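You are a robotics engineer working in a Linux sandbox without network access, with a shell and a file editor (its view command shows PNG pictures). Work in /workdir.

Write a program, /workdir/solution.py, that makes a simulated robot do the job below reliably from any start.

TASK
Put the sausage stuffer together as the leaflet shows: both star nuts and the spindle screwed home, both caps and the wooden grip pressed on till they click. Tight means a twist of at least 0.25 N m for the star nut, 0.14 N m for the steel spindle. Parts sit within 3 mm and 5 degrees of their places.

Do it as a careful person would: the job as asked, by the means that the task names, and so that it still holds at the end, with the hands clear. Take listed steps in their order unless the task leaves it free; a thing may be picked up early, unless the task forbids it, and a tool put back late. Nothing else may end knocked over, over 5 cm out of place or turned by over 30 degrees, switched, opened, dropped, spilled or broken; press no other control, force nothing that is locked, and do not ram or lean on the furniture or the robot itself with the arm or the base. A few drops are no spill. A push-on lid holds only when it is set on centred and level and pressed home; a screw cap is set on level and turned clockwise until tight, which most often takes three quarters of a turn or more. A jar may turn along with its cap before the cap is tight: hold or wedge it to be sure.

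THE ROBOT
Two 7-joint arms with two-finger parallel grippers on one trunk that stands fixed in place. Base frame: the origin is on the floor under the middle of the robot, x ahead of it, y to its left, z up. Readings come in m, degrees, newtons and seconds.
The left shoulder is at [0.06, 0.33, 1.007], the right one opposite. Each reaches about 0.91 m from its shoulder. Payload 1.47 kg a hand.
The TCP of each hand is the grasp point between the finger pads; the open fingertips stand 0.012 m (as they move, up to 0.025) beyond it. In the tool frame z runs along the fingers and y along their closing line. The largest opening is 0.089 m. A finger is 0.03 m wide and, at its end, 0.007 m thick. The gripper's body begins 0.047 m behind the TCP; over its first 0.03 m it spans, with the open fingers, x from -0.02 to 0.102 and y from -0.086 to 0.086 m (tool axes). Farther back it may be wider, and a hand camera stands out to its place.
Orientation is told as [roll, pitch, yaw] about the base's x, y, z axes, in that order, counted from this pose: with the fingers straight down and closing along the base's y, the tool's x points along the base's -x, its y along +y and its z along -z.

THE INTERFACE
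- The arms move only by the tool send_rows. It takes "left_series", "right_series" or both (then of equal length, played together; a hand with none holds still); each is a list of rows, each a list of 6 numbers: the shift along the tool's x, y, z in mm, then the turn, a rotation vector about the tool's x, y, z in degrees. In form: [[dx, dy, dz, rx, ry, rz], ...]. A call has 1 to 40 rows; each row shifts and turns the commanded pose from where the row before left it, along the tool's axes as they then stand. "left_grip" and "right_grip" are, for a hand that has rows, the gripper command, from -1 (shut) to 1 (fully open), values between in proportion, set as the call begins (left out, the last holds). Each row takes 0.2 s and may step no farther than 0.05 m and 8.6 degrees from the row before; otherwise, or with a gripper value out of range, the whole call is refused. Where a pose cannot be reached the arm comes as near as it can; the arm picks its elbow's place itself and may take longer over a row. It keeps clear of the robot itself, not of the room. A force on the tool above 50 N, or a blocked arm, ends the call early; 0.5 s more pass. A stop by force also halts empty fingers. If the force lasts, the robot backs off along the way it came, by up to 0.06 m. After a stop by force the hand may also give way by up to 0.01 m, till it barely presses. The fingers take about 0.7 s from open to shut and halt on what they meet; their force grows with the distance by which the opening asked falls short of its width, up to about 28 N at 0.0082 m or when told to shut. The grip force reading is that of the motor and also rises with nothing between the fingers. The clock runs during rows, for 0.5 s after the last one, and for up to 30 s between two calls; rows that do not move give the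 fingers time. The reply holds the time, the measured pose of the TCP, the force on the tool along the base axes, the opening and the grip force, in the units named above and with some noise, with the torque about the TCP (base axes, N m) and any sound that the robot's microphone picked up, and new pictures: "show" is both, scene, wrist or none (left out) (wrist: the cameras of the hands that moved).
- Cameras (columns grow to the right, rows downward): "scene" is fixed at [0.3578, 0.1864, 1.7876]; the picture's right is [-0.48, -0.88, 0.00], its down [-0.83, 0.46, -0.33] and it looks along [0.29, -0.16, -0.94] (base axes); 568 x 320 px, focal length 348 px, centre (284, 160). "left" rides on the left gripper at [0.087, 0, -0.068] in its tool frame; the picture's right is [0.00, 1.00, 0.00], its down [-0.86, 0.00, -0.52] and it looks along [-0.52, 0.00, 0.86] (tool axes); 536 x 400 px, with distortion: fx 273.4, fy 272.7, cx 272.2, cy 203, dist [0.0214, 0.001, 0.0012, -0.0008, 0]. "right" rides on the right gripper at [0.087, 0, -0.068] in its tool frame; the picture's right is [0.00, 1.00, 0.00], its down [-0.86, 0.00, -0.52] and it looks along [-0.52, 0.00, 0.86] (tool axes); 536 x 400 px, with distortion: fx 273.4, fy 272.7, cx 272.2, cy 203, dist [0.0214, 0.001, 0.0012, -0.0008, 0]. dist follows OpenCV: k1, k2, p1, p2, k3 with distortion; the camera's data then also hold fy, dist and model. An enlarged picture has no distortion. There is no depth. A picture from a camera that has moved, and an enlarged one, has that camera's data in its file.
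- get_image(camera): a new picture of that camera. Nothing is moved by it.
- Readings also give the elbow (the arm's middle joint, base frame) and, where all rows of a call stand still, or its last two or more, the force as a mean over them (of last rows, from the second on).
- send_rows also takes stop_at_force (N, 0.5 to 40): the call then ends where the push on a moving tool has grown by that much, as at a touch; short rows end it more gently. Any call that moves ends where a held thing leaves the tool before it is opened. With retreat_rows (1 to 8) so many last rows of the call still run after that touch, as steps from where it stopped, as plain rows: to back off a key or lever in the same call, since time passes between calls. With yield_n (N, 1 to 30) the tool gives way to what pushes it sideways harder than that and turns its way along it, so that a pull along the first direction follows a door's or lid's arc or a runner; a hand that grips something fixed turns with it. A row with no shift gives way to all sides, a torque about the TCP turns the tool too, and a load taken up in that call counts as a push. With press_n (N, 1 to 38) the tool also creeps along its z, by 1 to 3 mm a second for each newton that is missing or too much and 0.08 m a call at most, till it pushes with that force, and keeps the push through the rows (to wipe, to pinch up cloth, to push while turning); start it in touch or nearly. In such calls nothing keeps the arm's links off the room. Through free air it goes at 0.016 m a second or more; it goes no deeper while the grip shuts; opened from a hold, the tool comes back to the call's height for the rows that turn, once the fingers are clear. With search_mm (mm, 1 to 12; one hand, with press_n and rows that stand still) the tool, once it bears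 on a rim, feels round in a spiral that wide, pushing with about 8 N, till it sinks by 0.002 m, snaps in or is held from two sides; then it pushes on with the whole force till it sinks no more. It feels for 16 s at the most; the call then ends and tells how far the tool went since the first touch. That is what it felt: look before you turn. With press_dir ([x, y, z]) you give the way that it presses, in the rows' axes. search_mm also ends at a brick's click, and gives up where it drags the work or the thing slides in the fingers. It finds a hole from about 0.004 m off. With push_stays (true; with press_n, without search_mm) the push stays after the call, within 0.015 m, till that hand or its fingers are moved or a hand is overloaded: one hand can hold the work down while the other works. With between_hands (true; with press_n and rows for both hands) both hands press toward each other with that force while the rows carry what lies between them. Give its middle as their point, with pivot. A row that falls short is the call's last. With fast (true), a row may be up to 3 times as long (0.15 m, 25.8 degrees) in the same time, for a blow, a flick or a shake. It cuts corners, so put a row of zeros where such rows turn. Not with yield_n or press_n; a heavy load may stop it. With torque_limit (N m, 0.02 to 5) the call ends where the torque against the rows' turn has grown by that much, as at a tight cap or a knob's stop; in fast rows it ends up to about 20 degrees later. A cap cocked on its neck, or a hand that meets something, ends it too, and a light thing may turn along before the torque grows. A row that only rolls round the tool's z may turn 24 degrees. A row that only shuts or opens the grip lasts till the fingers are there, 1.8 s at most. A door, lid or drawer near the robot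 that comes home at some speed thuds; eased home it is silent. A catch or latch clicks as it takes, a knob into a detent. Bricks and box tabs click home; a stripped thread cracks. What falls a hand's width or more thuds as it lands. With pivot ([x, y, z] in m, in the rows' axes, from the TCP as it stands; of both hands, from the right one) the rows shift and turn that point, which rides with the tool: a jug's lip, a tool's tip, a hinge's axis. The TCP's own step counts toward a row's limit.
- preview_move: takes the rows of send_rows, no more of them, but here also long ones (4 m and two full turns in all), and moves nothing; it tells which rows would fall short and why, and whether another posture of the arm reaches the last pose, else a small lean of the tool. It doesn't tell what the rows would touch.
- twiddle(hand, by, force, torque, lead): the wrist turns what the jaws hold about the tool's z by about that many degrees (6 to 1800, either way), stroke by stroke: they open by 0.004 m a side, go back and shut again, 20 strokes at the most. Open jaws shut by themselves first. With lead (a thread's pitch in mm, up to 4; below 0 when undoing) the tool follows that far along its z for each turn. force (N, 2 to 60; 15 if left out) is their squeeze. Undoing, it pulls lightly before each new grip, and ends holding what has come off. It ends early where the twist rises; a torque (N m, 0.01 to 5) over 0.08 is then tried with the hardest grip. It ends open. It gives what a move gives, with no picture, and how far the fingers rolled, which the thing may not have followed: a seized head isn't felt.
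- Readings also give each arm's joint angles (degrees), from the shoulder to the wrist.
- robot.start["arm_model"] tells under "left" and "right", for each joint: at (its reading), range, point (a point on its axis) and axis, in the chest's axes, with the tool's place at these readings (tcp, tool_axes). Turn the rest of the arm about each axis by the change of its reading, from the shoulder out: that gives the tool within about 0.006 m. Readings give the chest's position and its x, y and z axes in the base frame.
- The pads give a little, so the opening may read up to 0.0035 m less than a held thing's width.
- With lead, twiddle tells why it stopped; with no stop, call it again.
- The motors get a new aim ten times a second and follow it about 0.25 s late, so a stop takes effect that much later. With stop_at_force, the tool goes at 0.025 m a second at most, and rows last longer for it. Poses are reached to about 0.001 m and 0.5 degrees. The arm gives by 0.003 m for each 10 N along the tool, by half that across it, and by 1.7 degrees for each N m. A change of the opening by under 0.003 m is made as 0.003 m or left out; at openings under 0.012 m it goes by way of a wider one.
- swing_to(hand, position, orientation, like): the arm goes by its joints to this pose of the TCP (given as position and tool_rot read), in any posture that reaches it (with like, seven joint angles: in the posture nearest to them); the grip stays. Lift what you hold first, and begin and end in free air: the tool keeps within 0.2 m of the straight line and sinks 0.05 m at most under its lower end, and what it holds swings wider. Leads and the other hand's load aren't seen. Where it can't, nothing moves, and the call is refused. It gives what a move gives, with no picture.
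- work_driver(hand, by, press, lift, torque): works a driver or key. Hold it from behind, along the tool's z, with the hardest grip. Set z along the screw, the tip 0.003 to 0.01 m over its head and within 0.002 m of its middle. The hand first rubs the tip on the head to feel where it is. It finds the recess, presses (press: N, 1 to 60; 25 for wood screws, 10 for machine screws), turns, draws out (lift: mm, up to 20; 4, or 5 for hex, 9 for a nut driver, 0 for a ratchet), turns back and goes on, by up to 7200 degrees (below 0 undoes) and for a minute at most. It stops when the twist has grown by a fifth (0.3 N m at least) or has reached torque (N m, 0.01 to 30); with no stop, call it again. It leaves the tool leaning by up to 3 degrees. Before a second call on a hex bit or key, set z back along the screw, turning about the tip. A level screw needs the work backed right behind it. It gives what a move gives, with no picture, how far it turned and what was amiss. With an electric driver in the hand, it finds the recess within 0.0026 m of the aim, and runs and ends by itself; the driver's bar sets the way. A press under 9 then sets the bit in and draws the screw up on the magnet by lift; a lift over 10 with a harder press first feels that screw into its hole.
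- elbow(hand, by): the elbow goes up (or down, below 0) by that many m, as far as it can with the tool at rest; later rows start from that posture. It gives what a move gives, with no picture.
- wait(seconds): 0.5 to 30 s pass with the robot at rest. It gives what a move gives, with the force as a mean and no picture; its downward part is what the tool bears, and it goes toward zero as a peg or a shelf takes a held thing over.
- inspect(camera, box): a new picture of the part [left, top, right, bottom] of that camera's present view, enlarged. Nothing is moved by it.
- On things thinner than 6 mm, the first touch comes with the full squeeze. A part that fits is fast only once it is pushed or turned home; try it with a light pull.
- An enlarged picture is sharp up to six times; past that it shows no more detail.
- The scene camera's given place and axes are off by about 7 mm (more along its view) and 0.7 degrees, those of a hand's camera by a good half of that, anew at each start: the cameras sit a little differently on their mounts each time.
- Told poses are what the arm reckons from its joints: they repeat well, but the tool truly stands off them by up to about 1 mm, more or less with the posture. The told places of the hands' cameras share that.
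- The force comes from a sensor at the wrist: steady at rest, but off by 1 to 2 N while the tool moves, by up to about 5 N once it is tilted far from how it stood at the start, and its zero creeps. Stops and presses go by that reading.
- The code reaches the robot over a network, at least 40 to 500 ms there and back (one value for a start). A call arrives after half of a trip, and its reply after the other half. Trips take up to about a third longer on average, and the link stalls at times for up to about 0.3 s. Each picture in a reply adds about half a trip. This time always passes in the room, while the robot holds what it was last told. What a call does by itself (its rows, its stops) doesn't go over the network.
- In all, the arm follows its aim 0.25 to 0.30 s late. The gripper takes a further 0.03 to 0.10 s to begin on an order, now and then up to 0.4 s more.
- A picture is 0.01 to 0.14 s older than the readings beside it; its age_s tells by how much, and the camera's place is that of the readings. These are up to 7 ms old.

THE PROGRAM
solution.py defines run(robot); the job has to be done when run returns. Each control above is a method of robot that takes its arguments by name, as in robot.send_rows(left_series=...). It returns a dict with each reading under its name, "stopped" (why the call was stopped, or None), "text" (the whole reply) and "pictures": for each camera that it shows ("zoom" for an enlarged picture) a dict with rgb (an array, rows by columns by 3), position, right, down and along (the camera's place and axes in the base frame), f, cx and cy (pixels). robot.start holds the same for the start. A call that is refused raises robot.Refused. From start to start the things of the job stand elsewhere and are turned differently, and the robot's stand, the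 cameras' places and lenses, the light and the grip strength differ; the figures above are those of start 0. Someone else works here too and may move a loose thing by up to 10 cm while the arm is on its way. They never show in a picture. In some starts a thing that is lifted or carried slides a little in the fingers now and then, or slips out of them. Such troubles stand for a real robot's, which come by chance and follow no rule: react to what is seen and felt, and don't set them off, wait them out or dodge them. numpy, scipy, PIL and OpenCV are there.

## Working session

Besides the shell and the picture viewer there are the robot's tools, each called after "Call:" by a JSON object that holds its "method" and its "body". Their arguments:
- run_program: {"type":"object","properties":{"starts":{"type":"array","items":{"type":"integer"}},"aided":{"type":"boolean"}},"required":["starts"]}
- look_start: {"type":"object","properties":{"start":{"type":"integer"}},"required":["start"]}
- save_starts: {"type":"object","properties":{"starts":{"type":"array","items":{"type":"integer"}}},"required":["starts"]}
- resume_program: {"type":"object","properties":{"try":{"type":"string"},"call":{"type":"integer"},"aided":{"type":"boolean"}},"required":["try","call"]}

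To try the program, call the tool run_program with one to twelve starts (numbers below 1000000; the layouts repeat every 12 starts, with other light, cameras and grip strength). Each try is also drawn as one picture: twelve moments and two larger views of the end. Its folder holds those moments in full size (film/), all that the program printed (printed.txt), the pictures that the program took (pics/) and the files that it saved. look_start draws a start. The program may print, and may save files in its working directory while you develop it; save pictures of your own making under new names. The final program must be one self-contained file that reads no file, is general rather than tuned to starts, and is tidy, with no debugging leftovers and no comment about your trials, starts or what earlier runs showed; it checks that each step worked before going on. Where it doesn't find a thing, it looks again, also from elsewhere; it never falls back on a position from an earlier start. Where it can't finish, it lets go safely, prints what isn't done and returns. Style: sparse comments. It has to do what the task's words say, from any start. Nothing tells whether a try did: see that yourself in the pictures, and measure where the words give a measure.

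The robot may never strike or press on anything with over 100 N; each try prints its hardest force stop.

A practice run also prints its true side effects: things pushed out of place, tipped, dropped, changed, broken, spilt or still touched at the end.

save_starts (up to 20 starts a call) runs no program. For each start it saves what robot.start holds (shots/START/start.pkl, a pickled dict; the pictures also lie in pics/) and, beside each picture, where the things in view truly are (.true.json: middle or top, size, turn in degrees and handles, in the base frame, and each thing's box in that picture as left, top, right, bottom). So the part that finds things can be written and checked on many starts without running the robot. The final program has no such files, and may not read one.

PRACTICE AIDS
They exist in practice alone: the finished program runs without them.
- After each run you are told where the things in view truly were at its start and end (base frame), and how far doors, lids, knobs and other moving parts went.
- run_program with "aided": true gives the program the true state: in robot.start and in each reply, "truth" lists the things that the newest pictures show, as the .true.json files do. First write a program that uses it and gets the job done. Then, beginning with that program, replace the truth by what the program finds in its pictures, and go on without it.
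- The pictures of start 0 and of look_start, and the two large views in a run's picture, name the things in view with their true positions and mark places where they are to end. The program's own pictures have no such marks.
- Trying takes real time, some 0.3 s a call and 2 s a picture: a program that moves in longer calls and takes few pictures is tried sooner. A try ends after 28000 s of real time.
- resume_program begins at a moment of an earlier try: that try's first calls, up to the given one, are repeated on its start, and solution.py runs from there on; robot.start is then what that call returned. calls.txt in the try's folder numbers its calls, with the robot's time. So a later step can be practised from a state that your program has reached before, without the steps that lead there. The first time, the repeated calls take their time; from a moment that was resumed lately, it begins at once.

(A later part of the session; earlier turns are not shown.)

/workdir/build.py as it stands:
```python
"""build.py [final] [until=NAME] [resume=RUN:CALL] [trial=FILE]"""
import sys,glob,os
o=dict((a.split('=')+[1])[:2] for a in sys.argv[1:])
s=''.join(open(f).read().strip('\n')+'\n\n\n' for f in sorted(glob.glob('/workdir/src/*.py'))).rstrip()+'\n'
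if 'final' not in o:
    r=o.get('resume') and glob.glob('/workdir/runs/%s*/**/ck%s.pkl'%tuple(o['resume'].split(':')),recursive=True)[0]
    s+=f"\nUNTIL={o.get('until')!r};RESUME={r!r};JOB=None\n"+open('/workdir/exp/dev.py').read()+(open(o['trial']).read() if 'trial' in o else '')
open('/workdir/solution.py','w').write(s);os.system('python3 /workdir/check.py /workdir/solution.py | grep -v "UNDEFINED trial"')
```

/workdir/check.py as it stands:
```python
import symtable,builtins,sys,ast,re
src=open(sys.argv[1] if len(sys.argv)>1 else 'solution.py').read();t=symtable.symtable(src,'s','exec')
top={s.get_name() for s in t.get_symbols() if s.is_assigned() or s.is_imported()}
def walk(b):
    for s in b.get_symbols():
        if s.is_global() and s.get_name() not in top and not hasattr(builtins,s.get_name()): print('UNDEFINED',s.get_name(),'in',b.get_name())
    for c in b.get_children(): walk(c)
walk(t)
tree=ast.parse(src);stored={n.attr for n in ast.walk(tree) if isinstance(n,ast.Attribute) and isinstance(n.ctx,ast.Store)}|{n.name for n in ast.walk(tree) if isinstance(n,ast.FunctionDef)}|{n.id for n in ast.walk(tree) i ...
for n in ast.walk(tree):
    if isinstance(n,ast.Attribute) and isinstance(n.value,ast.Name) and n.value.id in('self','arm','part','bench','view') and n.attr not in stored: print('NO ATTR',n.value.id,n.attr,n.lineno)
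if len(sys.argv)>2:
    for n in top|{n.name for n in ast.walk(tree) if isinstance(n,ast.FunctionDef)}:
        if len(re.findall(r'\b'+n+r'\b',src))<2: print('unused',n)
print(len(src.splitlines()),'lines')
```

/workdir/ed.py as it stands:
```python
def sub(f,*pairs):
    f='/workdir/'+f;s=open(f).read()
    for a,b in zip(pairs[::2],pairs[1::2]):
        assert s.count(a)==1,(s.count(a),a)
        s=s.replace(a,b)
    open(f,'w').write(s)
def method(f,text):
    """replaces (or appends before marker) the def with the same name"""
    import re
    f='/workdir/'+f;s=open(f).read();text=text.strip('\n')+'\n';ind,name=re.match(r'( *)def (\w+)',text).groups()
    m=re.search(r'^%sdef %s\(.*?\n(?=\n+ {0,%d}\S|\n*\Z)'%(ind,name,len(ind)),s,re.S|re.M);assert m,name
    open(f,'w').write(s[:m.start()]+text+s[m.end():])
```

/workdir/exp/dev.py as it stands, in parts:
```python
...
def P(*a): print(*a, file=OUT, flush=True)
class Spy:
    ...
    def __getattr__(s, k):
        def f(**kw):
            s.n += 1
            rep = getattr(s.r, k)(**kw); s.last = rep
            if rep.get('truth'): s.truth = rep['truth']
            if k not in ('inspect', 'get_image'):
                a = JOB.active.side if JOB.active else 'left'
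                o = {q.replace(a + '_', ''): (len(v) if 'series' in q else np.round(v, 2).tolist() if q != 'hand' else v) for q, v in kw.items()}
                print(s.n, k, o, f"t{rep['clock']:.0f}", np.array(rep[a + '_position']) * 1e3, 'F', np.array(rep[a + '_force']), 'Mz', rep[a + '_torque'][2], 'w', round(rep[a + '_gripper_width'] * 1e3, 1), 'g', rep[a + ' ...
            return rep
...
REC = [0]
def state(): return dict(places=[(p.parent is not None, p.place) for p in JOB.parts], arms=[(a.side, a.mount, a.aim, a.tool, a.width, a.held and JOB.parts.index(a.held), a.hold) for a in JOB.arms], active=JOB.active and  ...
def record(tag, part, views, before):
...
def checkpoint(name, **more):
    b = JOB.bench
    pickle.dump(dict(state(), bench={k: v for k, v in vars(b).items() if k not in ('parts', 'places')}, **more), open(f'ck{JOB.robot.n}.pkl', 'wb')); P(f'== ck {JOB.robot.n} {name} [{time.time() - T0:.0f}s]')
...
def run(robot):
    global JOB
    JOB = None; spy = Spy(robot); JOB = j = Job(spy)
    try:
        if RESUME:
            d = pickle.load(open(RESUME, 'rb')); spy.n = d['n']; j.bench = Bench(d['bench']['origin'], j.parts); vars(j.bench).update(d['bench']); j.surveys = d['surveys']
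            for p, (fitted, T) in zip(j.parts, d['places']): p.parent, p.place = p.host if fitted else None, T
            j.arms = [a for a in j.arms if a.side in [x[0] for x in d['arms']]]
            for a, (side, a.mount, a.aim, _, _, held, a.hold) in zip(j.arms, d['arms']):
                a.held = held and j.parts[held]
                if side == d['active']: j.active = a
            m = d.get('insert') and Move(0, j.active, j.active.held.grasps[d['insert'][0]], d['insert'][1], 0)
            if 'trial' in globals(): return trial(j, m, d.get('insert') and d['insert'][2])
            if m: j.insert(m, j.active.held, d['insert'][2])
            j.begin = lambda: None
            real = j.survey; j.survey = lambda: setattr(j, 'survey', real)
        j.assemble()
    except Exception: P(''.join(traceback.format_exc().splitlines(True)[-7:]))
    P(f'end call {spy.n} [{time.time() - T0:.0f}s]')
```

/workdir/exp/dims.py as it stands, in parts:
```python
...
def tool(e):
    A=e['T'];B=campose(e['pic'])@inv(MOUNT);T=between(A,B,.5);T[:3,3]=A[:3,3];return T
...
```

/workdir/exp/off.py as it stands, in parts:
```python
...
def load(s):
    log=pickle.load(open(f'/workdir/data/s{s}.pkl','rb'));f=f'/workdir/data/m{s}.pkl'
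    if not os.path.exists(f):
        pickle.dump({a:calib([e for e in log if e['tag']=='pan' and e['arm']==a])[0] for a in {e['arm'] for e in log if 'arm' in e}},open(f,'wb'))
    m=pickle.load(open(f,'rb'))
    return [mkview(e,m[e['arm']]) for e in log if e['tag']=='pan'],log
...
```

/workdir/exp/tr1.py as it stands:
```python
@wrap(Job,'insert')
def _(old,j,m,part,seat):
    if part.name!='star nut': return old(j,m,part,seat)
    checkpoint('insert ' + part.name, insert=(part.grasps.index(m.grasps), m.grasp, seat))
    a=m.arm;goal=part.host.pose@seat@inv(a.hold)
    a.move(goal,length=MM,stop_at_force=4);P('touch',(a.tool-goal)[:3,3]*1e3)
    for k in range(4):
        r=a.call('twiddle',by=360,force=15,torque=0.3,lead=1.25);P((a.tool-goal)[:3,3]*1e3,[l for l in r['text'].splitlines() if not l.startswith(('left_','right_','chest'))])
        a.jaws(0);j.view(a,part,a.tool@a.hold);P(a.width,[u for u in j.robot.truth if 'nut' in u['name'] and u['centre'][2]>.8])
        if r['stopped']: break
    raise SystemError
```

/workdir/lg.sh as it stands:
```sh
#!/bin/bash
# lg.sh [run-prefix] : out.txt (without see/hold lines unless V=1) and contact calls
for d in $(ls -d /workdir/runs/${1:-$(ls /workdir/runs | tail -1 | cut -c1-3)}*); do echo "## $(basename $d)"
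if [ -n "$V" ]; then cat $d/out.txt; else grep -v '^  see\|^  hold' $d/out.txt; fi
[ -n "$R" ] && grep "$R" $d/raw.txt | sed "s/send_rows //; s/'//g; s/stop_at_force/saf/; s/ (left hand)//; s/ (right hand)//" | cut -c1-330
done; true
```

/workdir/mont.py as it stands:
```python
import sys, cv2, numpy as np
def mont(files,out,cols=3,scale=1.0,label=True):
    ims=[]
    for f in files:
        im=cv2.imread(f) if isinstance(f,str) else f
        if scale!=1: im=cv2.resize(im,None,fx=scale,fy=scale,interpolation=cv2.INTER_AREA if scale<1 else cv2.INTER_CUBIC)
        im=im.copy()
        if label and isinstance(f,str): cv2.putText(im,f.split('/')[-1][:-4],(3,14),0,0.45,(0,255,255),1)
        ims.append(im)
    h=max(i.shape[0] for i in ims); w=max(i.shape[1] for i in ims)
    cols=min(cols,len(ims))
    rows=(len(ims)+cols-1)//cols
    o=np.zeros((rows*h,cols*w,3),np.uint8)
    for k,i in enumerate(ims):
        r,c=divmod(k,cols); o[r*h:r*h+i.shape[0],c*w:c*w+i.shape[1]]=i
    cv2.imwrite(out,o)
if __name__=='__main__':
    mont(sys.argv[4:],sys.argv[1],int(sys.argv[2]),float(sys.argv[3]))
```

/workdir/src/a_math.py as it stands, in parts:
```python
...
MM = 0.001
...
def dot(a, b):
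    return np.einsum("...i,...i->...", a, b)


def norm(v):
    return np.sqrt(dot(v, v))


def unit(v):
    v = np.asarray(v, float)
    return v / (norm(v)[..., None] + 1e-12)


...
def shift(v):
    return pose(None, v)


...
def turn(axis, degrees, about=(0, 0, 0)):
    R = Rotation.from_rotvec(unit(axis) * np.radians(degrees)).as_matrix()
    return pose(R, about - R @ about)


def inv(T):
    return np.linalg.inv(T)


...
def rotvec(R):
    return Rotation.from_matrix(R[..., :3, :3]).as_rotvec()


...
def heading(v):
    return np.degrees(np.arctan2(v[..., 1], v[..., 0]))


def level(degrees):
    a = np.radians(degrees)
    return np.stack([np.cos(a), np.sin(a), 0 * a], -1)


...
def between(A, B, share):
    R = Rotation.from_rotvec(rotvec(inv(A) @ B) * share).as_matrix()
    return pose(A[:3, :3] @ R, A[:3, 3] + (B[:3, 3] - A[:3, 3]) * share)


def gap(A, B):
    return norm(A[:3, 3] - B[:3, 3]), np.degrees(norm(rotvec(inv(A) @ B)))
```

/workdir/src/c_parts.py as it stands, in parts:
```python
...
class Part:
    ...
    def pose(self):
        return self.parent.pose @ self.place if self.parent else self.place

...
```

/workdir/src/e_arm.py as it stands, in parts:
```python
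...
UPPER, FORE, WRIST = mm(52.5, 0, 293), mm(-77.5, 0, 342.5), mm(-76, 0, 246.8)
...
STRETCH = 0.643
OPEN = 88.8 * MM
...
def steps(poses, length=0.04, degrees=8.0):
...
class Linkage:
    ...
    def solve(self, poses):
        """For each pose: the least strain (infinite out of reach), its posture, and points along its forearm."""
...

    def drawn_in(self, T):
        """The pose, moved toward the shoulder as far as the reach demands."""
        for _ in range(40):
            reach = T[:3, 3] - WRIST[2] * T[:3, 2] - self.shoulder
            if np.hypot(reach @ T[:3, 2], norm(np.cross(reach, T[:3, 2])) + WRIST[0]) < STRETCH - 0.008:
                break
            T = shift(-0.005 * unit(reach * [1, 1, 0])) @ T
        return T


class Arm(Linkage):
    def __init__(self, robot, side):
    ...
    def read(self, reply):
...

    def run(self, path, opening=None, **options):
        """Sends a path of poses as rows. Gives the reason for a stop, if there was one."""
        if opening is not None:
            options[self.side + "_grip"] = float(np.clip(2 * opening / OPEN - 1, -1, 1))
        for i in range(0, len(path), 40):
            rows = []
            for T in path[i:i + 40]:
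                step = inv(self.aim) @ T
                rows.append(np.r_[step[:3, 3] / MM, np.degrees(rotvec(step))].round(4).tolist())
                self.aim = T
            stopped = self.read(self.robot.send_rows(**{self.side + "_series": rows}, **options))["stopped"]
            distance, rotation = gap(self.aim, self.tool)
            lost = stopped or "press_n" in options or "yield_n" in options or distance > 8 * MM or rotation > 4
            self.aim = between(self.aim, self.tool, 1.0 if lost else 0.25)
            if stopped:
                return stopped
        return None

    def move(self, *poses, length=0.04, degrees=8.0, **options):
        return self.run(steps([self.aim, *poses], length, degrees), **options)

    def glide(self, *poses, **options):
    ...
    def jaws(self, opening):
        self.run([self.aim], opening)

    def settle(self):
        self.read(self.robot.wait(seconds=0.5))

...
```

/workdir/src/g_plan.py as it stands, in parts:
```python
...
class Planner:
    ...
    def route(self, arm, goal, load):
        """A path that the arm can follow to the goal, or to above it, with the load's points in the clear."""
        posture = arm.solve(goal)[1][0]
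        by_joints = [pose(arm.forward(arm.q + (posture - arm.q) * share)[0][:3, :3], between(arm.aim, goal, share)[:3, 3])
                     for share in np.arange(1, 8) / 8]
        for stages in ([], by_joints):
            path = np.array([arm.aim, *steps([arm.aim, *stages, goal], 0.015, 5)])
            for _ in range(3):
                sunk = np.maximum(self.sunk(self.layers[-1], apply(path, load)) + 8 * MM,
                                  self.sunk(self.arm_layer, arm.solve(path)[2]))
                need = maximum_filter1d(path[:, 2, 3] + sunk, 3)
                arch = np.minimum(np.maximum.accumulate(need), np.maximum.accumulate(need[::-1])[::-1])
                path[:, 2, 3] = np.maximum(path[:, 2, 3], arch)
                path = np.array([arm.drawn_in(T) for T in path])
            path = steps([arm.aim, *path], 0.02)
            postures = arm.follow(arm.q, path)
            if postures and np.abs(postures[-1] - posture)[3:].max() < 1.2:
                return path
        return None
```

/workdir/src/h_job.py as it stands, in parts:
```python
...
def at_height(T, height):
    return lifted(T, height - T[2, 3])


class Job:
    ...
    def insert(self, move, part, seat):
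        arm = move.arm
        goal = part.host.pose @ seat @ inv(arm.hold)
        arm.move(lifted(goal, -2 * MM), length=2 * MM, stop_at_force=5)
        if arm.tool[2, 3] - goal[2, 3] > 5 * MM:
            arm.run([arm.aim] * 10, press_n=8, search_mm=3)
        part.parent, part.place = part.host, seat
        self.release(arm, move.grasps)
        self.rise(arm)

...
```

Call:
{"method": "resume_program", "body": {"try": "013_start4", "call": 176, "aided": true}}

```text
start 4: the program ran to its end; ended at 499 s after 72 calls; force stops 0; side effects: stuffer yoke is still touched; picture: runs/015_start4/film.png
truly, at the start (base frame, m): stuffer base middle [0.659, 0.084, 0.805], turned 164.0 degrees; filled canister middle [0.697, 0.405, 0.778], turned -90.0 degrees; white nozzle middle [0.72, 0.51, 0.745], turned -90.0 degrees; white piston middle [0.555, 0.307, 0.746], turned 51.0 degrees; green crossbar middle [0.655, -0.145, 0.744], turned -90.0 degrees; spacer tube middle [0.73, -0.105, 0.793], turned -90.0 degrees; spacer tube middle [0.73, -0.175, 0.793], turned -90.0 degrees; black handwheel middle [0.565, 0.498, 0.741], turned 92.0 degrees; star nut middle [0.553, -0.069, 0.738], turned 55.0 degrees; star nut middle [0.58, -0.133, 0.738], turned -90.0 degrees; yellow vent cap middle [0.655, -0.28, 0.741], turned 102.0 degrees; steel spindle middle [0.555, -0.32, 0.738], turned 67.0 degrees; red wheel cap middle [0.58, -0.198, 0.737], turned -90.0 degrees; wooden grip middle [0.552, -0.242, 0.748], turned -39.0 degrees; press parts board middle [0.66, -0.185, 0.739], turned -90.0 degrees; canister board middle [0.66, 0.405, 0.728], turned -90.0 degrees
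truly, at the end (base frame, m): stuffer base middle [0.659, 0.084, 0.805], turned 164.0 degrees; filled canister middle [0.655, 0.071, 0.786], turned 163.0 degrees; white nozzle middle [0.684, 0.172, 0.763], turned 163.0 degrees; white piston middle [0.657, 0.083, 0.824], turned 176.0 degrees; green crossbar middle [0.564, -0.021, 1.174], turned -16.0 degrees; spacer tube middle [0.582, 0.106, 0.801], turned -33.0 degrees; spacer tube middle [0.737, 0.061, 0.801], turned -113.0 degrees; black handwheel middle [0.565, 0.498, 0.741], turned 92.0 degrees; star nut middle [0.553, -0.069, 0.738], turned 55.0 degrees; star nut middle [0.58, -0.133, 0.738], turned -90.0 degrees; yellow vent cap middle [0.63, 0.085, 0.833], turned -120.0 degrees; steel spindle middle [0.555, -0.32, 0.738], turned 67.0 degrees; red wheel cap middle [0.58, -0.198, 0.737], turned -90.0 degrees; wooden grip middle [0.552, -0.242, 0.748], turned -39.0 degrees
```

```bash
cd /workdir && V=1 R="force': [345]\|press\|twiddle" ./lg.sh
```

```text
## 015_start4
== ck 176 fit tube [0s]
 pick tube right cost 1.8 tilt 15 call 176
  see tube r1 0.79 [ 0.6 -0.7 -0. ] err [ 0.2 -0.6 -0.1] tilt 0.0/0 yaw 10.2/-90
  see tube r2 0.75 [-0.  -0.  -0.1] err [ 0.2 -0.7 -0.2] tilt 0.1/0 yaw 15.2/-90
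  hold r3 0.77 w18.0 [0.5 0.2 0.4] [-0.2  0.1 -0.3] err [ 0.3 -0.7 -0.9] tilt 0.3/0 yaw 15.4/-90
  see base r4 0.60 [-0.3  0.4  2.6] err [-0.7 -0.7 -0.6] tilt 0.0/0 yaw 163.6/164
  see base r5 0.60 [ 0.2 -0.  -0. ] err [-0.4 -0.7 -0.6] tilt 0.1/0 yaw 163.6/164
  hold r6 0.69 w18.0 [-0.  -0.1  0.1] [0.1 0.1 0.1] err [ 0.5 -0.3 -1.1] tilt 0.3/0 yaw 73.7/-32
== ck 200 insert tube [32s]
== ck 204 fit tube [53s]
 pick tube right cost 2.0 tilt 30 call 204
  see tube r7 0.54 [ 0.2 -0.1  0.1] err [-0.3 -0.1  0.1] tilt 0.1/0 yaw -2.5/-90
  see tube r8 0.60 [ 0.1  0.  -0.1] err [-0.3 -0.2 -0.1] tilt 0.1/0 yaw 3.2/-90
  hold r9 0.67 w16.8 [ 0.2 -0.1  0.5] [0.1 0.  0.3] err [-0.7 -0.4 -0. ] tilt 0.4/0 yaw 3.1/-93
  see base r10 0.61 [0.2 0.  0.1] err [-0.3 -0.7 -0.6] tilt 0.0/0 yaw 163.6/164
  see base r11 0.59 [-0.3  0.2 -0.1] err [-0.6 -0.4 -0.6] tilt 0.0/0 yaw 163.6/164
  hold r12 0.80 w16.8 [-0.1  0.1  0.1] [-0.  0. -0.] err [-0.1 -0.2 -1.2] tilt 0.2/0 yaw -16.3/-112
== ck 227 insert tube [81s]
== ck 232 fit crossbar [109s]
 pick crossbar right cost 1.2 tilt 10 call 232
  see crossbar r13 0.69 [ 0.5 -0.6 -0.2] err [-0.2 -0.5 -0.3] tilt 0.0/0 yaw 89.8/-90
  see crossbar r14 0.70 [-0.1 -0.1 -0.2] err [-0.3 -0.6 -0.5] tilt 0.0/0 yaw 89.8/-90
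  hold r15 0.80 w25.5 [0.2 0.1 0.2] [-0.1 -0.1  0.2] err [-0.1 -0.8 -0.5] tilt 0.1/0 yaw 89.7/-90
    ~~~~~~~~~~~~~^^^^^^^^^^^^^^^^^^^^^^^^^^^^^^^^^^^^^^^^^^^^^^^^^^^^^^^^^^^^^
  File "solution.py", line 1247, in approach
    self.travel(arm, T @ shift(Y * aside * np.sign(T[:3, 1] @ (arm.aim - T)[:3, 3])))
    ~~~~~~~~~~~^^^^^^^^^^^^^^^^^^^^^^^^^^^^^^^^^^^^^^^^^^^^^^^^^^^^^^^^^^^^^^^^^^^^^^
  File "solution.py", line 1189, in travel
    raise Trouble(f"the {arm.side} arm found no way")
<run_path>.Trouble: the right arm found no way

end call 248 [130s]
201 {series: 40, saf: 5} t404 [579.2 101.7 940. ] F [ 0.9 -0.5 -1.5] Mz 0.0 w 18.0 g 24.1  
202 {series: 40, saf: 5} t413 [579.6 101.8 860.8] F [ 3.2 -1.9 -0.4] Mz -0.02 w 18.0 g 24.2  
228 {series: 40, saf: 5} t458 [731.5  57.  930.8] F [ 1.   1.  -2.1] Mz -0.08 w 16.8 g 23.9  
229 {series: 40, saf: 5} t464 [731.7  57.2 876.9] F [ 4.   3.3 -2.1] Mz -0.06 w 16.8 g 23.4 row 29: TOUCH 
230 {series: 10, press_n: 8, search_mm: 3} t469 [733.8  58.3 851.9] F [ 0.3  0.3 -0.8] Mz -0.07 w 16.8 g 24.4 row 10: it sank and bears again, or is held from two sides {the right tool went since the first touch: [0.0004, 0.0005, -0.0183]}
```

```bash
cd /workdir && python3 - <<'E'
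from ed import *
sub('src/g_plan.py','''        posture = arm.solve(goal)[1][0]
''','''        goal = arm.drawn_in(goal)
        posture = arm.solve(goal)[1][0]
''')
method('src/e_arm.py','''
    def drawn_in(self, T):
        """The pose, moved toward the shoulder as far as the reach demands."""
        outward = level(np.arange(-150, 151, 10)) @ T[:3, :3].T
        for _ in range(40):
            reach = T[:3, 3] - WRIST[2] * T[:3, 2] - self.shoulder
            if norm(reach + WRIST[0] * outward).min() < STRETCH - 0.006:
                break
            T = shift(-0.004 * unit(reach * [1, 1, 0])) @ T
        return T
''')
sub('exp/dev.py',"active=JOB.active and JOB.active.side,","q=JOB.active and JOB.active.q, active=JOB.active and JOB.active.side,",
"except Exception: P(''.join(traceback.format_exc().splitlines(True)[-7:]))","except Exception as e:\n        P(repr(e), ' < '.join(f'{f.name}:{f.lineno}' for f in traceback.extract_tb(e.__traceback__)[::-1] if f.name != '_')); checkpoint('crash')")
sub('src/h_job.py',"length=2 * MM, stop_at_force=5)","length=2 * MM, stop_at_force=5, yield_n=2)")
E
python3 build.py resume=013:176 trial=exp/tr1.py
```

```text
1478 lines
```

Call:
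{"method": "resume_program", "body": {"try": "013_start4", "call": 176, "aided": true}}

```text
start 4: the program ran to its end; ended at 584 s after 113 calls; force stops 0; side effects: stuffer nut is still touched; picture: runs/016_start4/film.png
truly, at the start (base frame, m): stuffer base middle [0.659, 0.084, 0.805], turned 164.0 degrees; filled canister middle [0.697, 0.405, 0.778], turned -90.0 degrees; white nozzle middle [0.72, 0.51, 0.745], turned -90.0 degrees; white piston middle [0.555, 0.307, 0.746], turned 51.0 degrees; green crossbar middle [0.655, -0.145, 0.744], turned -90.0 degrees; spacer tube middle [0.73, -0.105, 0.793], turned -90.0 degrees; spacer tube middle [0.73, -0.175, 0.793], turned -90.0 degrees; black handwheel middle [0.565, 0.498, 0.741], turned 92.0 degrees; star nut middle [0.553, -0.069, 0.738], turned 55.0 degrees; star nut middle [0.58, -0.133, 0.738], turned -90.0 degrees; yellow vent cap middle [0.655, -0.28, 0.741], turned 102.0 degrees; steel spindle middle [0.555, -0.32, 0.738], turned 67.0 degrees; red wheel cap middle [0.58, -0.198, 0.737], turned -90.0 degrees; wooden grip middle [0.552, -0.242, 0.748], turned -39.0 degrees; press parts board middle [0.66, -0.185, 0.739], turned -90.0 degrees; canister board middle [0.66, 0.405, 0.728], turned -90.0 degrees
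truly, at the end (base frame, m): stuffer base middle [0.659, 0.084, 0.805], turned 164.0 degrees; filled canister middle [0.654, 0.071, 0.786], turned 164.0 degrees; white nozzle middle [0.684, 0.172, 0.763], turned 164.0 degrees; white piston middle [0.657, 0.083, 0.824], turned 176.0 degrees; green crossbar middle [0.659, 0.084, 0.882], turned -16.0 degrees; black handwheel middle [0.565, 0.498, 0.741], turned 92.0 degrees; star nut middle [0.553, -0.069, 0.738], turned 55.0 degrees; star nut middle [0.582, 0.106, 0.896], turned -46.0 degrees; yellow vent cap middle [0.63, 0.085, 0.833], turned -120.0 degrees; steel spindle middle [0.555, -0.32, 0.738], turned 67.0 degrees; red wheel cap middle [0.58, -0.198, 0.737], turned -90.0 degrees; wooden grip middle [0.552, -0.242, 0.748], turned -39.0 degrees; press parts board middle [0.66, -0.185, 0.739], turned -90.0 degrees; canister board middle [0.66, 0.405, 0.728], turned -90.0 degrees; leaflet middle [0.981, 0.001, 0.853], turned -108.0 degrees
```

```bash
cd /workdir && V=1 R="force': [345]\|press\|twiddle" ./lg.sh | tail -n +19
```

```text
== ck 228 insert tube [83s]
== ck 233 fit crossbar [104s]
 pick crossbar right cost 1.2 tilt 10 call 233
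  see crossbar r13 0.71 [ 0.3 -0.5 -0.1] err [-0.4 -0.4 -0.2] tilt 0.0/0 yaw 89.9/-90
  see crossbar r14 0.71 [ 0.  -0.1 -0.2] err [-0.4 -0.5 -0.4] tilt 0.0/0 yaw 89.8/-90
  hold r15 0.80 w25.5 [0.7 0.1 1.2] [-0.1 -0.1  0.4] err [-0.6 -1.  -1.2] tilt 0.2/0 yaw 89.8/-90
  see base r16 0.55 [-0.1 -0.5 -0. ] err [-0.8 -0.9 -0.7] tilt 0.0/0 yaw 163.6/164
  see base r17 0.50 [ 0.2  0.  -0. ] err [-0.5 -0.9 -0.7] tilt 0.0/0 yaw 163.6/164
  hold r18 0.79 w25.5 [ 0.1 -0.   0.1] [ 0.1 -0.1  0.1] err [-0.1 -1.2 -1.2] tilt 0.4/0 yaw 163.3/-16
== ck 256 insert crossbar [131s]
== ck 260 fit star nut [142s]
 pick star nut left cost 0.0 tilt 0 call 260
  see star nut r19 0.64 [ 0.3 -0.2  0. ] err [-0.4 -0.  -0. ] tilt 0.0/0 yaw 29.9/-90
  see star nut r20 0.63 [ 0.2 -0.1 -0. ] err [-0.2 -0.1 -0.1] tilt 0.0/0 yaw 30.0/-90
  hold r21 0.74 w39.9 [-0.1  0.  -0.1] [-0.4  0.1  0.3] err [-0.4  0.1 -0.3] tilt 0.6/0 yaw 30.0/-90
  see base r22 0.66 [-0.3 -0.   0.1] err [-0.8 -0.9 -0.6] tilt 0.0/0 yaw 163.8/164
  see base r23 0.64 [ 0.6 -0.   0. ] err [-0.2 -1.  -0.6] tilt 0.0/0 yaw 163.8/164
  hold r24 0.70 w39.9 [ 0.  -0.  -0.1] [-0. -0. -0.] err [ 0.5  0.4 -0.3] tilt 0.3/1 yaw 73.9/-46
== ck 286 insert star nut [177s]
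touch [0.2 0.3 7.3]
[-0.1  0.5  6. ] ['clock: 582.3', 'fingers rolled: 360.0', 'strokes: 3']
TypeError('Job.view() takes 3 positional arguments but 4 were given') <lambda>:1415 < fit:1344 < <lambda>:1415 < assemble:1368 < run:1464
== ck 289 crash [200s]
end call 289 [200s]
201 {series: 40, saf: 5, yield_n: 2} t404 [579.4 102.2 941.4] F [ 1.4 -0.4 -1.7] Mz -0.01 w 18.0 g 23.7  
202 {series: 40, saf: 5, yield_n: 2} t413 [579.3 101.6 863.3] F [ 1.1 -0.7 -1.5] Mz -0.02 w 18.0 g 24.0  
203 {series: 1, saf: 5, yield_n: 2} t414 [579.5 102.  861.5] F [ 2.5 -0.6  1.1] Mz -0.01 w 18.0 g 23.5  
229 {series: 40, saf: 5, yield_n: 2} t458 [731.9  57.3 930.5] F [ 0.2  0.5 -1.5] Mz -0.08 w 17.7 g 24.3  
230 {series: 40, saf: 5, yield_n: 2} t466 [732.2  57.4 852. ] F [ 0.6  0.2 -2. ] Mz -0.04 w 16.8 g 24.1  
231 {series: 1, saf: 5, yield_n: 2} t467 [731.9  57.1 851.5] F [ 1.6 -0.6 -1.1] Mz -0.03 w 16.8 g 23.3  
257 {series: 15, saf: 5, yield_n: 2} t506 [655.3  80.1 916.8] F [ 0.8 -0.1 -1.5] Mz 0.1 w 25.5 g 23.8 row 13: TOUCH 
258 {series: 10, press_n: 8, search_mm: 3} t509 [656.3  81.3 907.3] F [ 1.2 -0.9 -1.5] Mz -0.06 w 25.5 g 24.1 row 10: it sank and bears again, or is held from two sides {the right tool went since the first touch: [0.001, 0.0011, -0.0095]}
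287 {series: 14, saf: 4} t563 [582.3 105.6 913.9] F [0.2 0.3 0. ] Mz -0.01 w 39.9 g 23.9 row 8: TOUCH 
288 twiddle {hand: left, by: 360, force: 15, torque: 0.3, lead: 1.25} t582 [582.  105.8 912.6] F [ 0.3 -0.1 -0.2] Mz 0.0 w 58.8 g 0.0  {fingers rolled: 360.0, strokes: 3}
```

```bash
cd /workdir && cat > exp/tr2.py <<'E'
def TR(j,a,name):
    t=j.robot.get_image(camera=a.side)['truth'];return [(u['centre'],u['yaw'],u['tilt']) for u in t if name in u['name'] and u['centre'][2]>.8]
def trial(j,m,seat):
    a=m.arm;part=a.held;S=part.host.pose@seat;goal=S@inv(a.hold)
    a.move(goal,length=MM,stop_at_force=4);P('touch',(a.tool-goal)[:3,3]*1e3,TR(j,a,'nut'),np.degrees(a.q))
    for k in range(16):
        st=a.move(turn(Z,-120,S[:3,3])@a.aim,degrees=8,press_n=4,torque_limit=.3)
        P(k,(a.tool-goal)[:3,3]*1e3,a.force,a.torque[2],st and st[:120],TR(j,a,'nut'),a.sounds)
        z=a.tool[2,3];a.jaws(.048)
        if st: break
        a.move(at_height(goal,z),degrees=20,fast=True);a.jaws(0)
    a.move(at_height(goal,z),degrees=20,fast=True);checkpoint('tight',insert=(0,m.grasp,seat));a.jaws(0)
    for k in range(14):
        a.move(turn(Z,-3,S[:3,3])@a.aim);P(f'{heading(a.tool[:3,0]):.1f}',a.torque[2],a.sounds,TR(j,a,'nut') if k%3==1 else '')
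E
python3 build.py resume=016:286 trial=exp/tr2.py
```

```text
1481 lines
```

Call:
{"method": "resume_program", "body": {"try": "016_start4", "call": 286, "aided": true}}

```text
start 4: the program ran to its end; ended at 584 s after 6 calls; force stops 0; side effects: none; picture: runs/017_start4/film.png
truly, at the start (base frame, m): stuffer base middle [0.659, 0.084, 0.805], turned 164.0 degrees; filled canister middle [0.697, 0.405, 0.778], turned -90.0 degrees; white nozzle middle [0.72, 0.51, 0.745], turned -90.0 degrees; white piston middle [0.555, 0.307, 0.746], turned 51.0 degrees; green crossbar middle [0.655, -0.145, 0.744], turned -90.0 degrees; spacer tube middle [0.73, -0.105, 0.793], turned -90.0 degrees; spacer tube middle [0.73, -0.175, 0.793], turned -90.0 degrees; black handwheel middle [0.565, 0.498, 0.741], turned 92.0 degrees; star nut middle [0.553, -0.069, 0.738], turned 55.0 degrees; star nut middle [0.58, -0.133, 0.738], turned -90.0 degrees; yellow vent cap middle [0.655, -0.28, 0.741], turned 102.0 degrees; steel spindle middle [0.555, -0.32, 0.738], turned 67.0 degrees; red wheel cap middle [0.58, -0.198, 0.737], turned -90.0 degrees; wooden grip middle [0.552, -0.242, 0.748], turned -39.0 degrees; press parts board middle [0.66, -0.185, 0.739], turned -90.0 degrees; canister board middle [0.66, 0.405, 0.728], turned -90.0 degrees
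truly, at the end (base frame, m): stuffer base middle [0.659, 0.084, 0.805], turned 164.0 degrees; filled canister middle [0.655, 0.071, 0.786], turned 163.0 degrees; white nozzle middle [0.684, 0.172, 0.763], turned 163.0 degrees; white piston middle [0.657, 0.083, 0.824], turned 176.0 degrees; green crossbar middle [0.659, 0.084, 0.882], turned -16.0 degrees; spacer tube middle [0.582, 0.106, 0.801], turned -39.0 degrees; spacer tube middle [0.736, 0.061, 0.801], turned -112.0 degrees; black handwheel middle [0.565, 0.498, 0.741], turned 92.0 degrees; star nut middle [0.553, -0.069, 0.738], turned 55.0 degrees; star nut middle [0.582, 0.106, 0.897], turned -166.0 degrees; yellow vent cap middle [0.63, 0.085, 0.833], turned -120.0 degrees; steel spindle middle [0.555, -0.32, 0.738], turned 67.0 degrees; red wheel cap middle [0.58, -0.198, 0.737], turned -90.0 degrees; wooden grip middle [0.552, -0.242, 0.748], turned -39.0 degrees; press parts board middle [0.66, -0.185, 0.739], turned -90.0 degrees; canister board middle [0.66, 0.405, 0.728], turned -90.0 degrees
```

```bash
cd /workdir && V=1 ./lg.sh; tail -3 runs/016*/calls.txt
```

```text
## 017_start4
touch [-1.4  0.2  7.5] [([0.582, 0.106, 0.897], -46.0, 0)] [ 13.   28.  -43.9  96.9  21.1  64.2 -50.8]
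0 [0.6 2.  7. ] [-2.7  3.9  4.4] 0.02 None [([0.582, 0.106, 0.897], -166.0, 0)] []
UFuncTypeError(<ufunc 'multiply'>, 'same_kind', dtype('float64'), dtype('bool'), 2) _wrapit:46 < _wrapfunc:54 < round:3710 < f:1391 < run:737 < move:746 < trial:1478 < run:1460
== ck 292 crash [210s]
end call 292 [210s]
287 562.6 s send_rows
288 582.3 s twiddle
289 584.1 s send_rows
```

```bash
cd /workdir && python3 - <<'E'
from ed import *
sub('exp/dev.py',"if q != 'hand' else v","if not isinstance(v, (str, bool)) else v")
method('src/e_arm.py','''
    def run(self, path, opening=None, **options):
        """Sends a path of poses as rows. Gives the reason for a stop, if there was one."""
        if opening is not None:
            options[self.side + "_grip"] = float(np.clip(2 * opening / OPEN - 1, -1, 1))
        for i in range(0, len(path), 40):
            poses = np.array([self.aim, *path[i:i + 40]])
            moves = inv(poses[:-1]) @ poses[1:]
            rows = np.c_[moves[:, :3, 3] / MM, np.degrees(rotvec(moves))].round(4).tolist()
            reply = self.read(self.robot.send_rows(**{self.side + "_series": rows}, **options))
            self.aim = poses[-1]
            if "on the row's line" in reply["text"]:
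                self.aim = min(steps(poses, 0.2 * MM, 0.3), key=lambda T: np.dot(gap(T, self.tool), [1, MM]))
            elif reply["stopped"] or "is now the measured one" in reply["text"]:
                self.aim = self.tool
            lost = "press_n" in options or "yield_n" in options or np.greater(gap(self.aim, self.tool), (12 * MM, 4)).any()
            self.aim = between(self.aim, self.tool, 1.0 if lost else 0.25 * (norm(self.force) < 2))
            if reply["stopped"]:
                return reply["stopped"]
        return None
''')
sub('exp/tr2.py',"a.sounds)\n        z=","a.sounds,[l for l in rep.splitlines() if not l.startswith(('left','right','chest','clock'))])\n        z=","torque_limit=.3)","torque_limit=.3);rep=j.robot.last['text']")
E
python3 build.py resume=016:286 trial=exp/tr2.py
```

```text
1483 lines
```

Call:
{"method": "resume_program", "body": {"try": "016_start4", "call": 286, "aided": true}}

```text
start 4: the program ran to its end; ended at 671 s after 66 calls; force stops 0; side effects: stuffer yoke is still touched; stuffer nut is still touched; picture: runs/018_start4/film.png
truly, at the start (base frame, m): stuffer base middle [0.659, 0.084, 0.805], turned 164.0 degrees; filled canister middle [0.697, 0.405, 0.778], turned -90.0 degrees; white nozzle middle [0.72, 0.51, 0.745], turned -90.0 degrees; white piston middle [0.555, 0.307, 0.746], turned 51.0 degrees; green crossbar middle [0.655, -0.145, 0.744], turned -90.0 degrees; spacer tube middle [0.73, -0.105, 0.793], turned -90.0 degrees; spacer tube middle [0.73, -0.175, 0.793], turned -90.0 degrees; black handwheel middle [0.565, 0.498, 0.741], turned 92.0 degrees; star nut middle [0.553, -0.069, 0.738], turned 55.0 degrees; star nut middle [0.58, -0.133, 0.738], turned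 -90.0 degrees; yellow vent cap middle [0.655, -0.28, 0.741], turned 102.0 degrees; steel spindle middle [0.555, -0.32, 0.738], turned 67.0 degrees; red wheel cap middle [0.58, -0.198, 0.737], turned -90.0 degrees; wooden grip middle [0.552, -0.242, 0.748], turned -39.0 degrees; press parts board middle [0.66, -0.185, 0.739], turned -90.0 degrees; canister board middle [0.66, 0.405, 0.728], turned -90.0 degrees
truly, at the end (base frame, m): stuffer base middle [0.657, 0.081, 0.805], turned 166.0 degrees; filled canister middle [0.653, 0.068, 0.786], turned 166.0 degrees; white nozzle middle [0.679, 0.17, 0.763], turned 166.0 degrees; white piston middle [0.655, 0.08, 0.824], turned 178.0 degrees; green crossbar middle [0.656, 0.08, 0.882], turned -14.0 degrees; spacer tube middle [0.579, 0.1, 0.801], turned -37.0 degrees; black handwheel middle [0.565, 0.498, 0.741], turned 92.0 degrees; star nut middle [0.553, -0.069, 0.738], turned 55.0 degrees; star nut middle [0.579, 0.1, 0.895], turned -102.0 degrees; yellow vent cap middle [0.628, 0.081, 0.833], turned -118.0 degrees; steel spindle middle [0.555, -0.32, 0.738], turned 67.0 degrees; red wheel cap middle [0.58, -0.198, 0.737], turned -90.0 degrees; wooden grip middle [0.552, -0.242, 0.748], turned -39.0 degrees; press parts board middle [0.66, -0.185, 0.739], turned -90.0 degrees; canister board middle [0.66, 0.405, 0.728], turned -90.0 degrees; leaflet middle [0.981, 0.001, 0.853], turned -108.0 degrees
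```

```bash
cd /workdir && V=1 ./lg.sh
```

```text
## 018_start4
touch [-1.4  0.2  7.5] [([0.582, 0.106, 0.897], -46.0, 0)] [ 13.   28.  -43.9  96.9  21.1  64.2 -50.8]
0 [0.6 2.1 7.1] [1.5 3.9 3.8] 0.04 None [([0.582, 0.106, 0.897], -166.0, 0)] [] []
1 [0.7 2.3 4.8] [2.3 4.  3.3] 0.04 None [([0.582, 0.106, 0.897], 73.0, 0)] [] []
2 [1.1 3.6 2.6] [3.5 5.5 2.7] 0.03 None [([0.582, 0.106, 0.896], -47.0, 0)] [] []
3 [1.4 4.4 1.4] [5.5 7.4 2.3] 0.05 None [([0.582, 0.106, 0.896], -139.0, 0)] [] []
4 [ 1.8  6.3 -0.7] [ 8.  10.5  2. ] 0.06 None [([0.582, 0.106, 0.896], 178.0, 0)] [] []
5 [-1.   1.2 -1.4] [ 7.  12.4  1.3] 0.05 None [([0.579, 0.1, 0.896], 149.0, 0)] [] []
6 [-2.2 -3.  -2.5] [4.  4.2 2.9] 0.03 None [([0.579, 0.1, 0.895], 68.0, 0)] [] []
7 [-2.8 -4.6 -2.2] [ 0.  -1.9  4. ] 0.03 None [([0.579, 0.1, 0.895], -55.0, 0)] [] []
8 [-4.2 -4.6 -5.7] [-6.5  2.7  1.6] 0.03 stopped in row 7 (left hand): the torque grew by the amount asked; the commanded pose is now the measured one [([0.579, 0.1, 0.895], -50.0, 0)] [] ['stopped in row 7 (left hand): the torque grew by the amount asked; the commanded pose is now the measured one']
== ck 332 tight [158s]
10.0 -0.38 [] 
6.6 -0.62 [] [([0.579, 0.1, 0.895], -60.0, 0)]
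3.1 -0.48 [] 
0.7 -0.06 [] 
-2.0 0.03 [] [([0.579, 0.1, 0.895], -74.0, 0)]
-4.9 0.04 [] 
-8.0 0.04 [] 
-11.2 0.04 [] [([0.579, 0.1, 0.895], -83.0, 0)]
-14.0 0.04 [] 
-17.0 0.03 [] 
-20.1 0.03 [] [([0.579, 0.1, 0.895], -92.0, 0)]
-23.1 0.03 [] 
-26.1 0.04 [] 
-28.8 0.1 [] [([0.579, 0.1, 0.895], -102.0, 0)]
```

```bash
cd /workdir && R="." ./lg.sh | grep -A22 '^287' | cut -c1-150; python3 - <<'E'
exec(open('exp/off.py').read())
d=pickle.load(open('runs/016_start4/ck286.pkl','rb'));a=d['arms'][1];print(a[2][:3,3]*1e3,a[3][:3,3]*1e3,a[6][:3,3]*1e3,heading(a[2][:3,0]))
E
```

```text
287 {series: 14, saf: 4} t576 [580.7 105.5 914.1] F [ 0.3 -0.1  0.1] Mz 0.01 w 39.9 g 23.9 row 8: TOUCH 
289 {series: 15, press_n: 4, torque_limit: 0.3} t580 [582.7 107.4 913.7] F [1.5 3.9 3.8] Mz 0.04 w 39.9 g 23.5  
291 {series: 1, grip: 0.08} t582 [582.7 107.4 913.6] F [ 0.1 -0.1 -0.1] Mz -0.01 w 48.9 g 0.2  
292 {series: 7, fast: True} t584 [579.7 103.  911.3] F [ 0.  -0.1  0. ] Mz 0.0 w 48.9 g 0.0  
293 {series: 1, grip: -1.0} t585 [580.3 105.2 911.9] F [-1.3  3.4  0.9] Mz 0.02 w 39.6 g 23.6  
294 {series: 15, press_n: 4, torque_limit: 0.3} t589 [582.8 107.6 911.4] F [2.3 4.  3.3] Mz 0.04 w 39.6 g 24.0  
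296 {series: 1, grip: 0.08} t590 [582.8 107.7 911.4] F [0.  0.1 0. ] Mz -0.01 w 48.9 g 0.1  
297 {series: 6, fast: True} t592 [579.4 102.5 909.5] F [0.1 0.  0.1] Mz 0.0 w 48.9 g 0.0  
298 {series: 1, grip: -1.0} t594 [579.4 105.1 909.7] F [-1.4  4.2  1.1] Mz -0.01 w 39.6 g 23.7  
299 {series: 15, press_n: 4, torque_limit: 0.3} t597 [583.2 108.9 909.2] F [3.5 5.5 2.7] Mz 0.03 w 39.6 g 24.4  
301 {series: 1, grip: 0.08} t599 [583.3 109.  909.2] F [0.2 0.1 0. ] Mz 0.0 w 48.3 g 0.0  
302 {series: 6, fast: True} t601 [578.4 100.1 907.9] F [ 0.   0.6 -0.5] Mz -0.01 w 48.9 g 0.2  
303 {series: 1, grip: -1.0} t603 [578.4 104.8 908.3] F [-4.3  7.6  3.6] Mz 0.07 w 39.6 g 23.6  
304 {series: 15, press_n: 4, torque_limit: 0.3} t606 [583.5 109.7 908. ] F [5.5 7.4 2.3] Mz 0.05 w 39.6 g 23.7  
306 {series: 1, grip: 0.08} t608 [583.6 109.8 908. ] F [ 0.3  0.1 -0.1] Mz -0.01 w 48.3 g 0.1  
307 {series: 7, fast: True} t610 [576.5  99.1 906.2] F [-0.3  1.1  0.4] Mz 0.0 w 48.9 g 0.5  
308 {series: 1, grip: -1.0} t612 [576.3 104.2 906.7] F [-4.   8.8  2.8] Mz 0.08 w 38.7 g 24.1  
309 {series: 15, press_n: 4, torque_limit: 0.3} t615 [583.9 111.6 905.9] F [ 8.  10.5  2. ] Mz 0.06 w 38.4 g 23.9  
311 {series: 1, grip: 0.08} t617 [583.9 111.4 905.9] F [ 0.3  0.  -0.1] Mz -0.01 w 48.3 g 0.0  
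312 {series: 6, fast: True} t619 [576.4  98.4 904.7] F [ 1.2  3.9 -0.2] Mz -0.02 w 49.2 g 1.8  
313 {series: 1, grip: -1.0} t621 [575.4 103.7 906.1] F [-7.3 13.5  6.9] Mz 0.1 w 38.4 g 23.7  
314 {series: 15, press_n: 4, torque_limit: 0.3} t624 [581.1 106.5 905.2] F [ 7.  12.4  1.3] Mz 0.05 w 38.4 g 24.0  
316 {series: 1, grip: 0.08} t626 [580.9 106.3 905.2] F [ 0.1 -0.1 -0.3] Mz -0.01 w 48.3 g 0.1  
[582.1  105.22 920.51] [582.  105.1 920.4] [-0.06  0.1  26.68] 14.131125074774001
```

```bash
cd /workdir && cat > exp/tr3.py <<'E'
def trial(j,m,seat):
    a=m.arm;part=a.held;S=part.host.pose@seat;goal=S@inv(a.hold)
    def R(tag,rows,g=None,**o):
        if g is not None: o['left_grip']=g
        r=a.read(j.robot.send_rows(left_series=rows,**o));P(tag,(inv(goal)@a.tool)[:3,3]*1e3,a.force@goal[:3,:3],a.torque[2],(r['stopped'] or '')[-75:])
    def W(): a.settle();P('  wait',(inv(goal)@a.tool)[:3,3]*1e3,a.force@goal[:3,:3])
    O=[[0]*6];UD=[[0,0,-10,0,0,0],[0,0,10,0,0,0]];G=.2
    R('down',[[0,0,1,0,0,0]]*14,stop_at_force=4);W()
    R('turn',[[0,0,0,0,0,8]]*15,press_n=4);W()
    R('open',O,G);W();R('zero',O*3);R('ud',UD)
    R('back',[[0,0,0,0,0,-20]]*6);R('ud',UD)
    R('y+3',[[0,3,0,0,0,0]]);R('close',O,-1);W();R('open',O,G);W();R('zero',O*3);R('ud',UD);R('y-3',[[0,-3,0,0,0,0]]);R('ud',UD)
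    R('close',O,-1);R('press',O*8,press_n=6);W();R('open',O,G);R('ud',UD)
    R('close',O,-1)
    for k in range(5): R('x+2',[[2,0,0,0,0,0]])
    R('open',O,G);W();R('ud',UD);R('x-10',[[-10,0,0,0,0,0]]);R('up',[[0,0,-5,0,0,0]]);R('close',O,-1)
    for k in range(8): R('z+2',[[0,0,2,0,0,0]])
E
python3 build.py resume=016:286 trial=exp/tr3.py
```

```text
1486 lines
```

Call:
{"method": "resume_program", "body": {"try": "016_start4", "call": 286, "aided": true}}

```text
start 4: the program ran to its end; ended at 629 s after 44 calls; force stops 0; side effects: stuffer nut is still touched; picture: runs/019_start4/film.png
truly, at the start (base frame, m): stuffer base middle [0.659, 0.084, 0.805], turned 164.0 degrees; filled canister middle [0.697, 0.405, 0.778], turned -90.0 degrees; white nozzle middle [0.72, 0.51, 0.745], turned -90.0 degrees; white piston middle [0.555, 0.307, 0.746], turned 51.0 degrees; green crossbar middle [0.655, -0.145, 0.744], turned -90.0 degrees; spacer tube middle [0.73, -0.105, 0.793], turned -90.0 degrees; spacer tube middle [0.73, -0.175, 0.793], turned -90.0 degrees; black handwheel middle [0.565, 0.498, 0.741], turned 92.0 degrees; star nut middle [0.553, -0.069, 0.738], turned 55.0 degrees; star nut middle [0.58, -0.133, 0.738], turned -90.0 degrees; yellow vent cap middle [0.655, -0.28, 0.741], turned 102.0 degrees; steel spindle middle [0.555, -0.32, 0.738], turned 67.0 degrees; red wheel cap middle [0.58, -0.198, 0.737], turned -90.0 degrees; wooden grip middle [0.552, -0.242, 0.748], turned -39.0 degrees; press parts board middle [0.66, -0.185, 0.739], turned -90.0 degrees; canister board middle [0.66, 0.405, 0.728], turned -90.0 degrees
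truly, at the end (base frame, m): stuffer base middle [0.659, 0.084, 0.805], turned 164.0 degrees; filled canister middle [0.655, 0.071, 0.786], turned 163.0 degrees; white nozzle middle [0.684, 0.172, 0.763], turned 163.0 degrees; white piston middle [0.657, 0.083, 0.824], turned 176.0 degrees; green crossbar middle [0.659, 0.084, 0.882], turned -16.0 degrees; spacer tube middle [0.582, 0.106, 0.801], turned -39.0 degrees; black handwheel middle [0.565, 0.498, 0.741], turned 92.0 degrees; star nut middle [0.553, -0.069, 0.738], turned 55.0 degrees; star nut middle [0.582, 0.106, 0.897], turned 179.0 degrees; steel spindle middle [0.555, -0.32, 0.738], turned 67.0 degrees; red wheel cap middle [0.58, -0.198, 0.737], turned -90.0 degrees; wooden grip middle [0.552, -0.242, 0.748], turned -39.0 degrees; press parts board middle [0.66, -0.185, 0.739], turned -90.0 degrees; canister board middle [0.66, 0.405, 0.728], turned -90.0 degrees; leaflet middle [0.981, 0.001, 0.853], turned -108.0 degrees
```

```bash
cd /workdir && V=1 ./lg.sh
```

```text
## 019_start4
down [-1.4 -0.6 -7.5] [ 0.3 -0.  -0.3] 0.0 the commanded pose now lies on the row's line, as far along as the tool got
  wait [-1.4 -0.6 -7.5] [ 0.2  0.  -0. ]
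turn [ 1.1 -1.7 -6.8] [ 1.6 -4.7 -3.2] 0.03 
  wait [ 1.1 -1.7 -6.8] [ 1.7 -4.5 -3.3]
open [ 1.  -1.7 -6.8] [ 0.2  0.1 -0. ] 0.0 
  wait [ 1.1 -1.7 -6.8] [ 0.2 -0.   0.1]
zero [ 1.1 -1.7 -6.8] [0.3 0.2 0.1] 0.0 
ud [-1.9  0.1 -5.3] [-0.   0.2 -0. ] -0.01 
back [-1.4 -0.4 -4.7] [ 0.1 -0.1  0. ] -0.01 
ud [-1.1  0.4 -5.1] [-0.   0.2 -0.2] -0.01 
y+3 [-1.4  2.9 -4.8] [ 0.3  0.1 -0. ] -0.01 
close [-0.2 -0.2 -5.7] [-1.1 -5.4 -2.6] -0.03 
  wait [-0.2 -0.2 -5.6] [-1.8 -7.1 -3.4]
open [-0.2 -0.2 -5.6] [ 0.2 -0.1  0.1] -0.01 
  wait [-0.2 -0.2 -5.6] [ 0.1 -0.2  0. ]
zero [-0.2 -0.3 -5.6] [ 0.2 -0.   0.1] 0.0 
ud [-1.2  3.1 -5.6] [0.1 0.1 0.1] 0.0 
y-3 [-0.8 -0.1 -5.4] [0.2 0.  0.1] -0.01 
ud [-1.  -0.  -5.2] [0.2 0.3 0.4] 0.0 
close [-1.1 -0.5 -5. ] [0.3 0.1 0.1] -0.01 
press [-1.1 -0.4 -5. ] [-2.3 -2.7 -6.6] 0.0 
  wait [-1.1 -0.4 -5. ] [-2.3 -2.7 -6.5]
open [-1.1 -0.5 -5. ] [ 0.2 -0.1  0.1] 0.0 
ud [-2.1  0.4 -1.6] [ 0.4  0.2 -0.2] -0.01 
close [-1.9 -0.3 -2. ] [ 0.4 -0.2  0. ] -0.01 
x+2 [-1.9 -0.3 -2. ] [-5.6 -4.3 -3.6] 0.03 
x+2 [-1.8 -0.3 -2. ] [-9.9 -5.7 -5. ] 0.05 
x+2 [-1.8 -0.3 -2. ] [-12.5  -6.4  -6. ] 0.04 
x+2 [-0.3 -0.  -1.7] [-14.7  -6.5  -6.3] 0.04 
x+2 [ 2.6 -0.2 -2. ] [-11.6  -5.5  -3.8] 0.02 
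open [ 2.5 -0.2 -2. ] [0.  0.2 0.1] 0.0 
  wait [ 2.5 -0.2 -2. ] [0.  0.2 0.1]
ud [ 8.4 -0.2 -2. ] [0.2 0.1 0.2] -0.01 
x-10 [-1.5 -0.5 -1.8] [0.2 0.  0.1] -0.01 
up [-1.5 -0.6 -6.3] [ 0.  -0.1  0.3] 0.0 
close [-1.3 -0.4 -6.5] [ 0.2 -0.   0.2] 0.01 
z+2 [-1.3 -0.4 -6.5] [-1.2 -1.1 -3.3] 0.02 
z+2 [-1.3 -0.4 -6.5] [-2.4 -2.5 -6.6] 0.04 
z+2 [-1.3 -0.4 -6.5] [ -3.8  -4.  -10. ] 0.02 
z+2 [-1.3 -0.4 -6.5] [ -5.   -5.3 -13.2] -0.02 
z+2 [-1.3 -0.4 -6.4] [ -6.1  -6.6 -16.2] 0.0 
z+2 [-1.3 -0.4 -6.4] [ -7.6  -7.8 -19.5] 0.02 
z+2 [-1.1 -0.4 -5.9] [ -8.5  -8.7 -21.9] 0.05 
z+2 [ 0.3 -0.4 -1.6] [ -3.7  -5.1 -16. ] 0.0 
```

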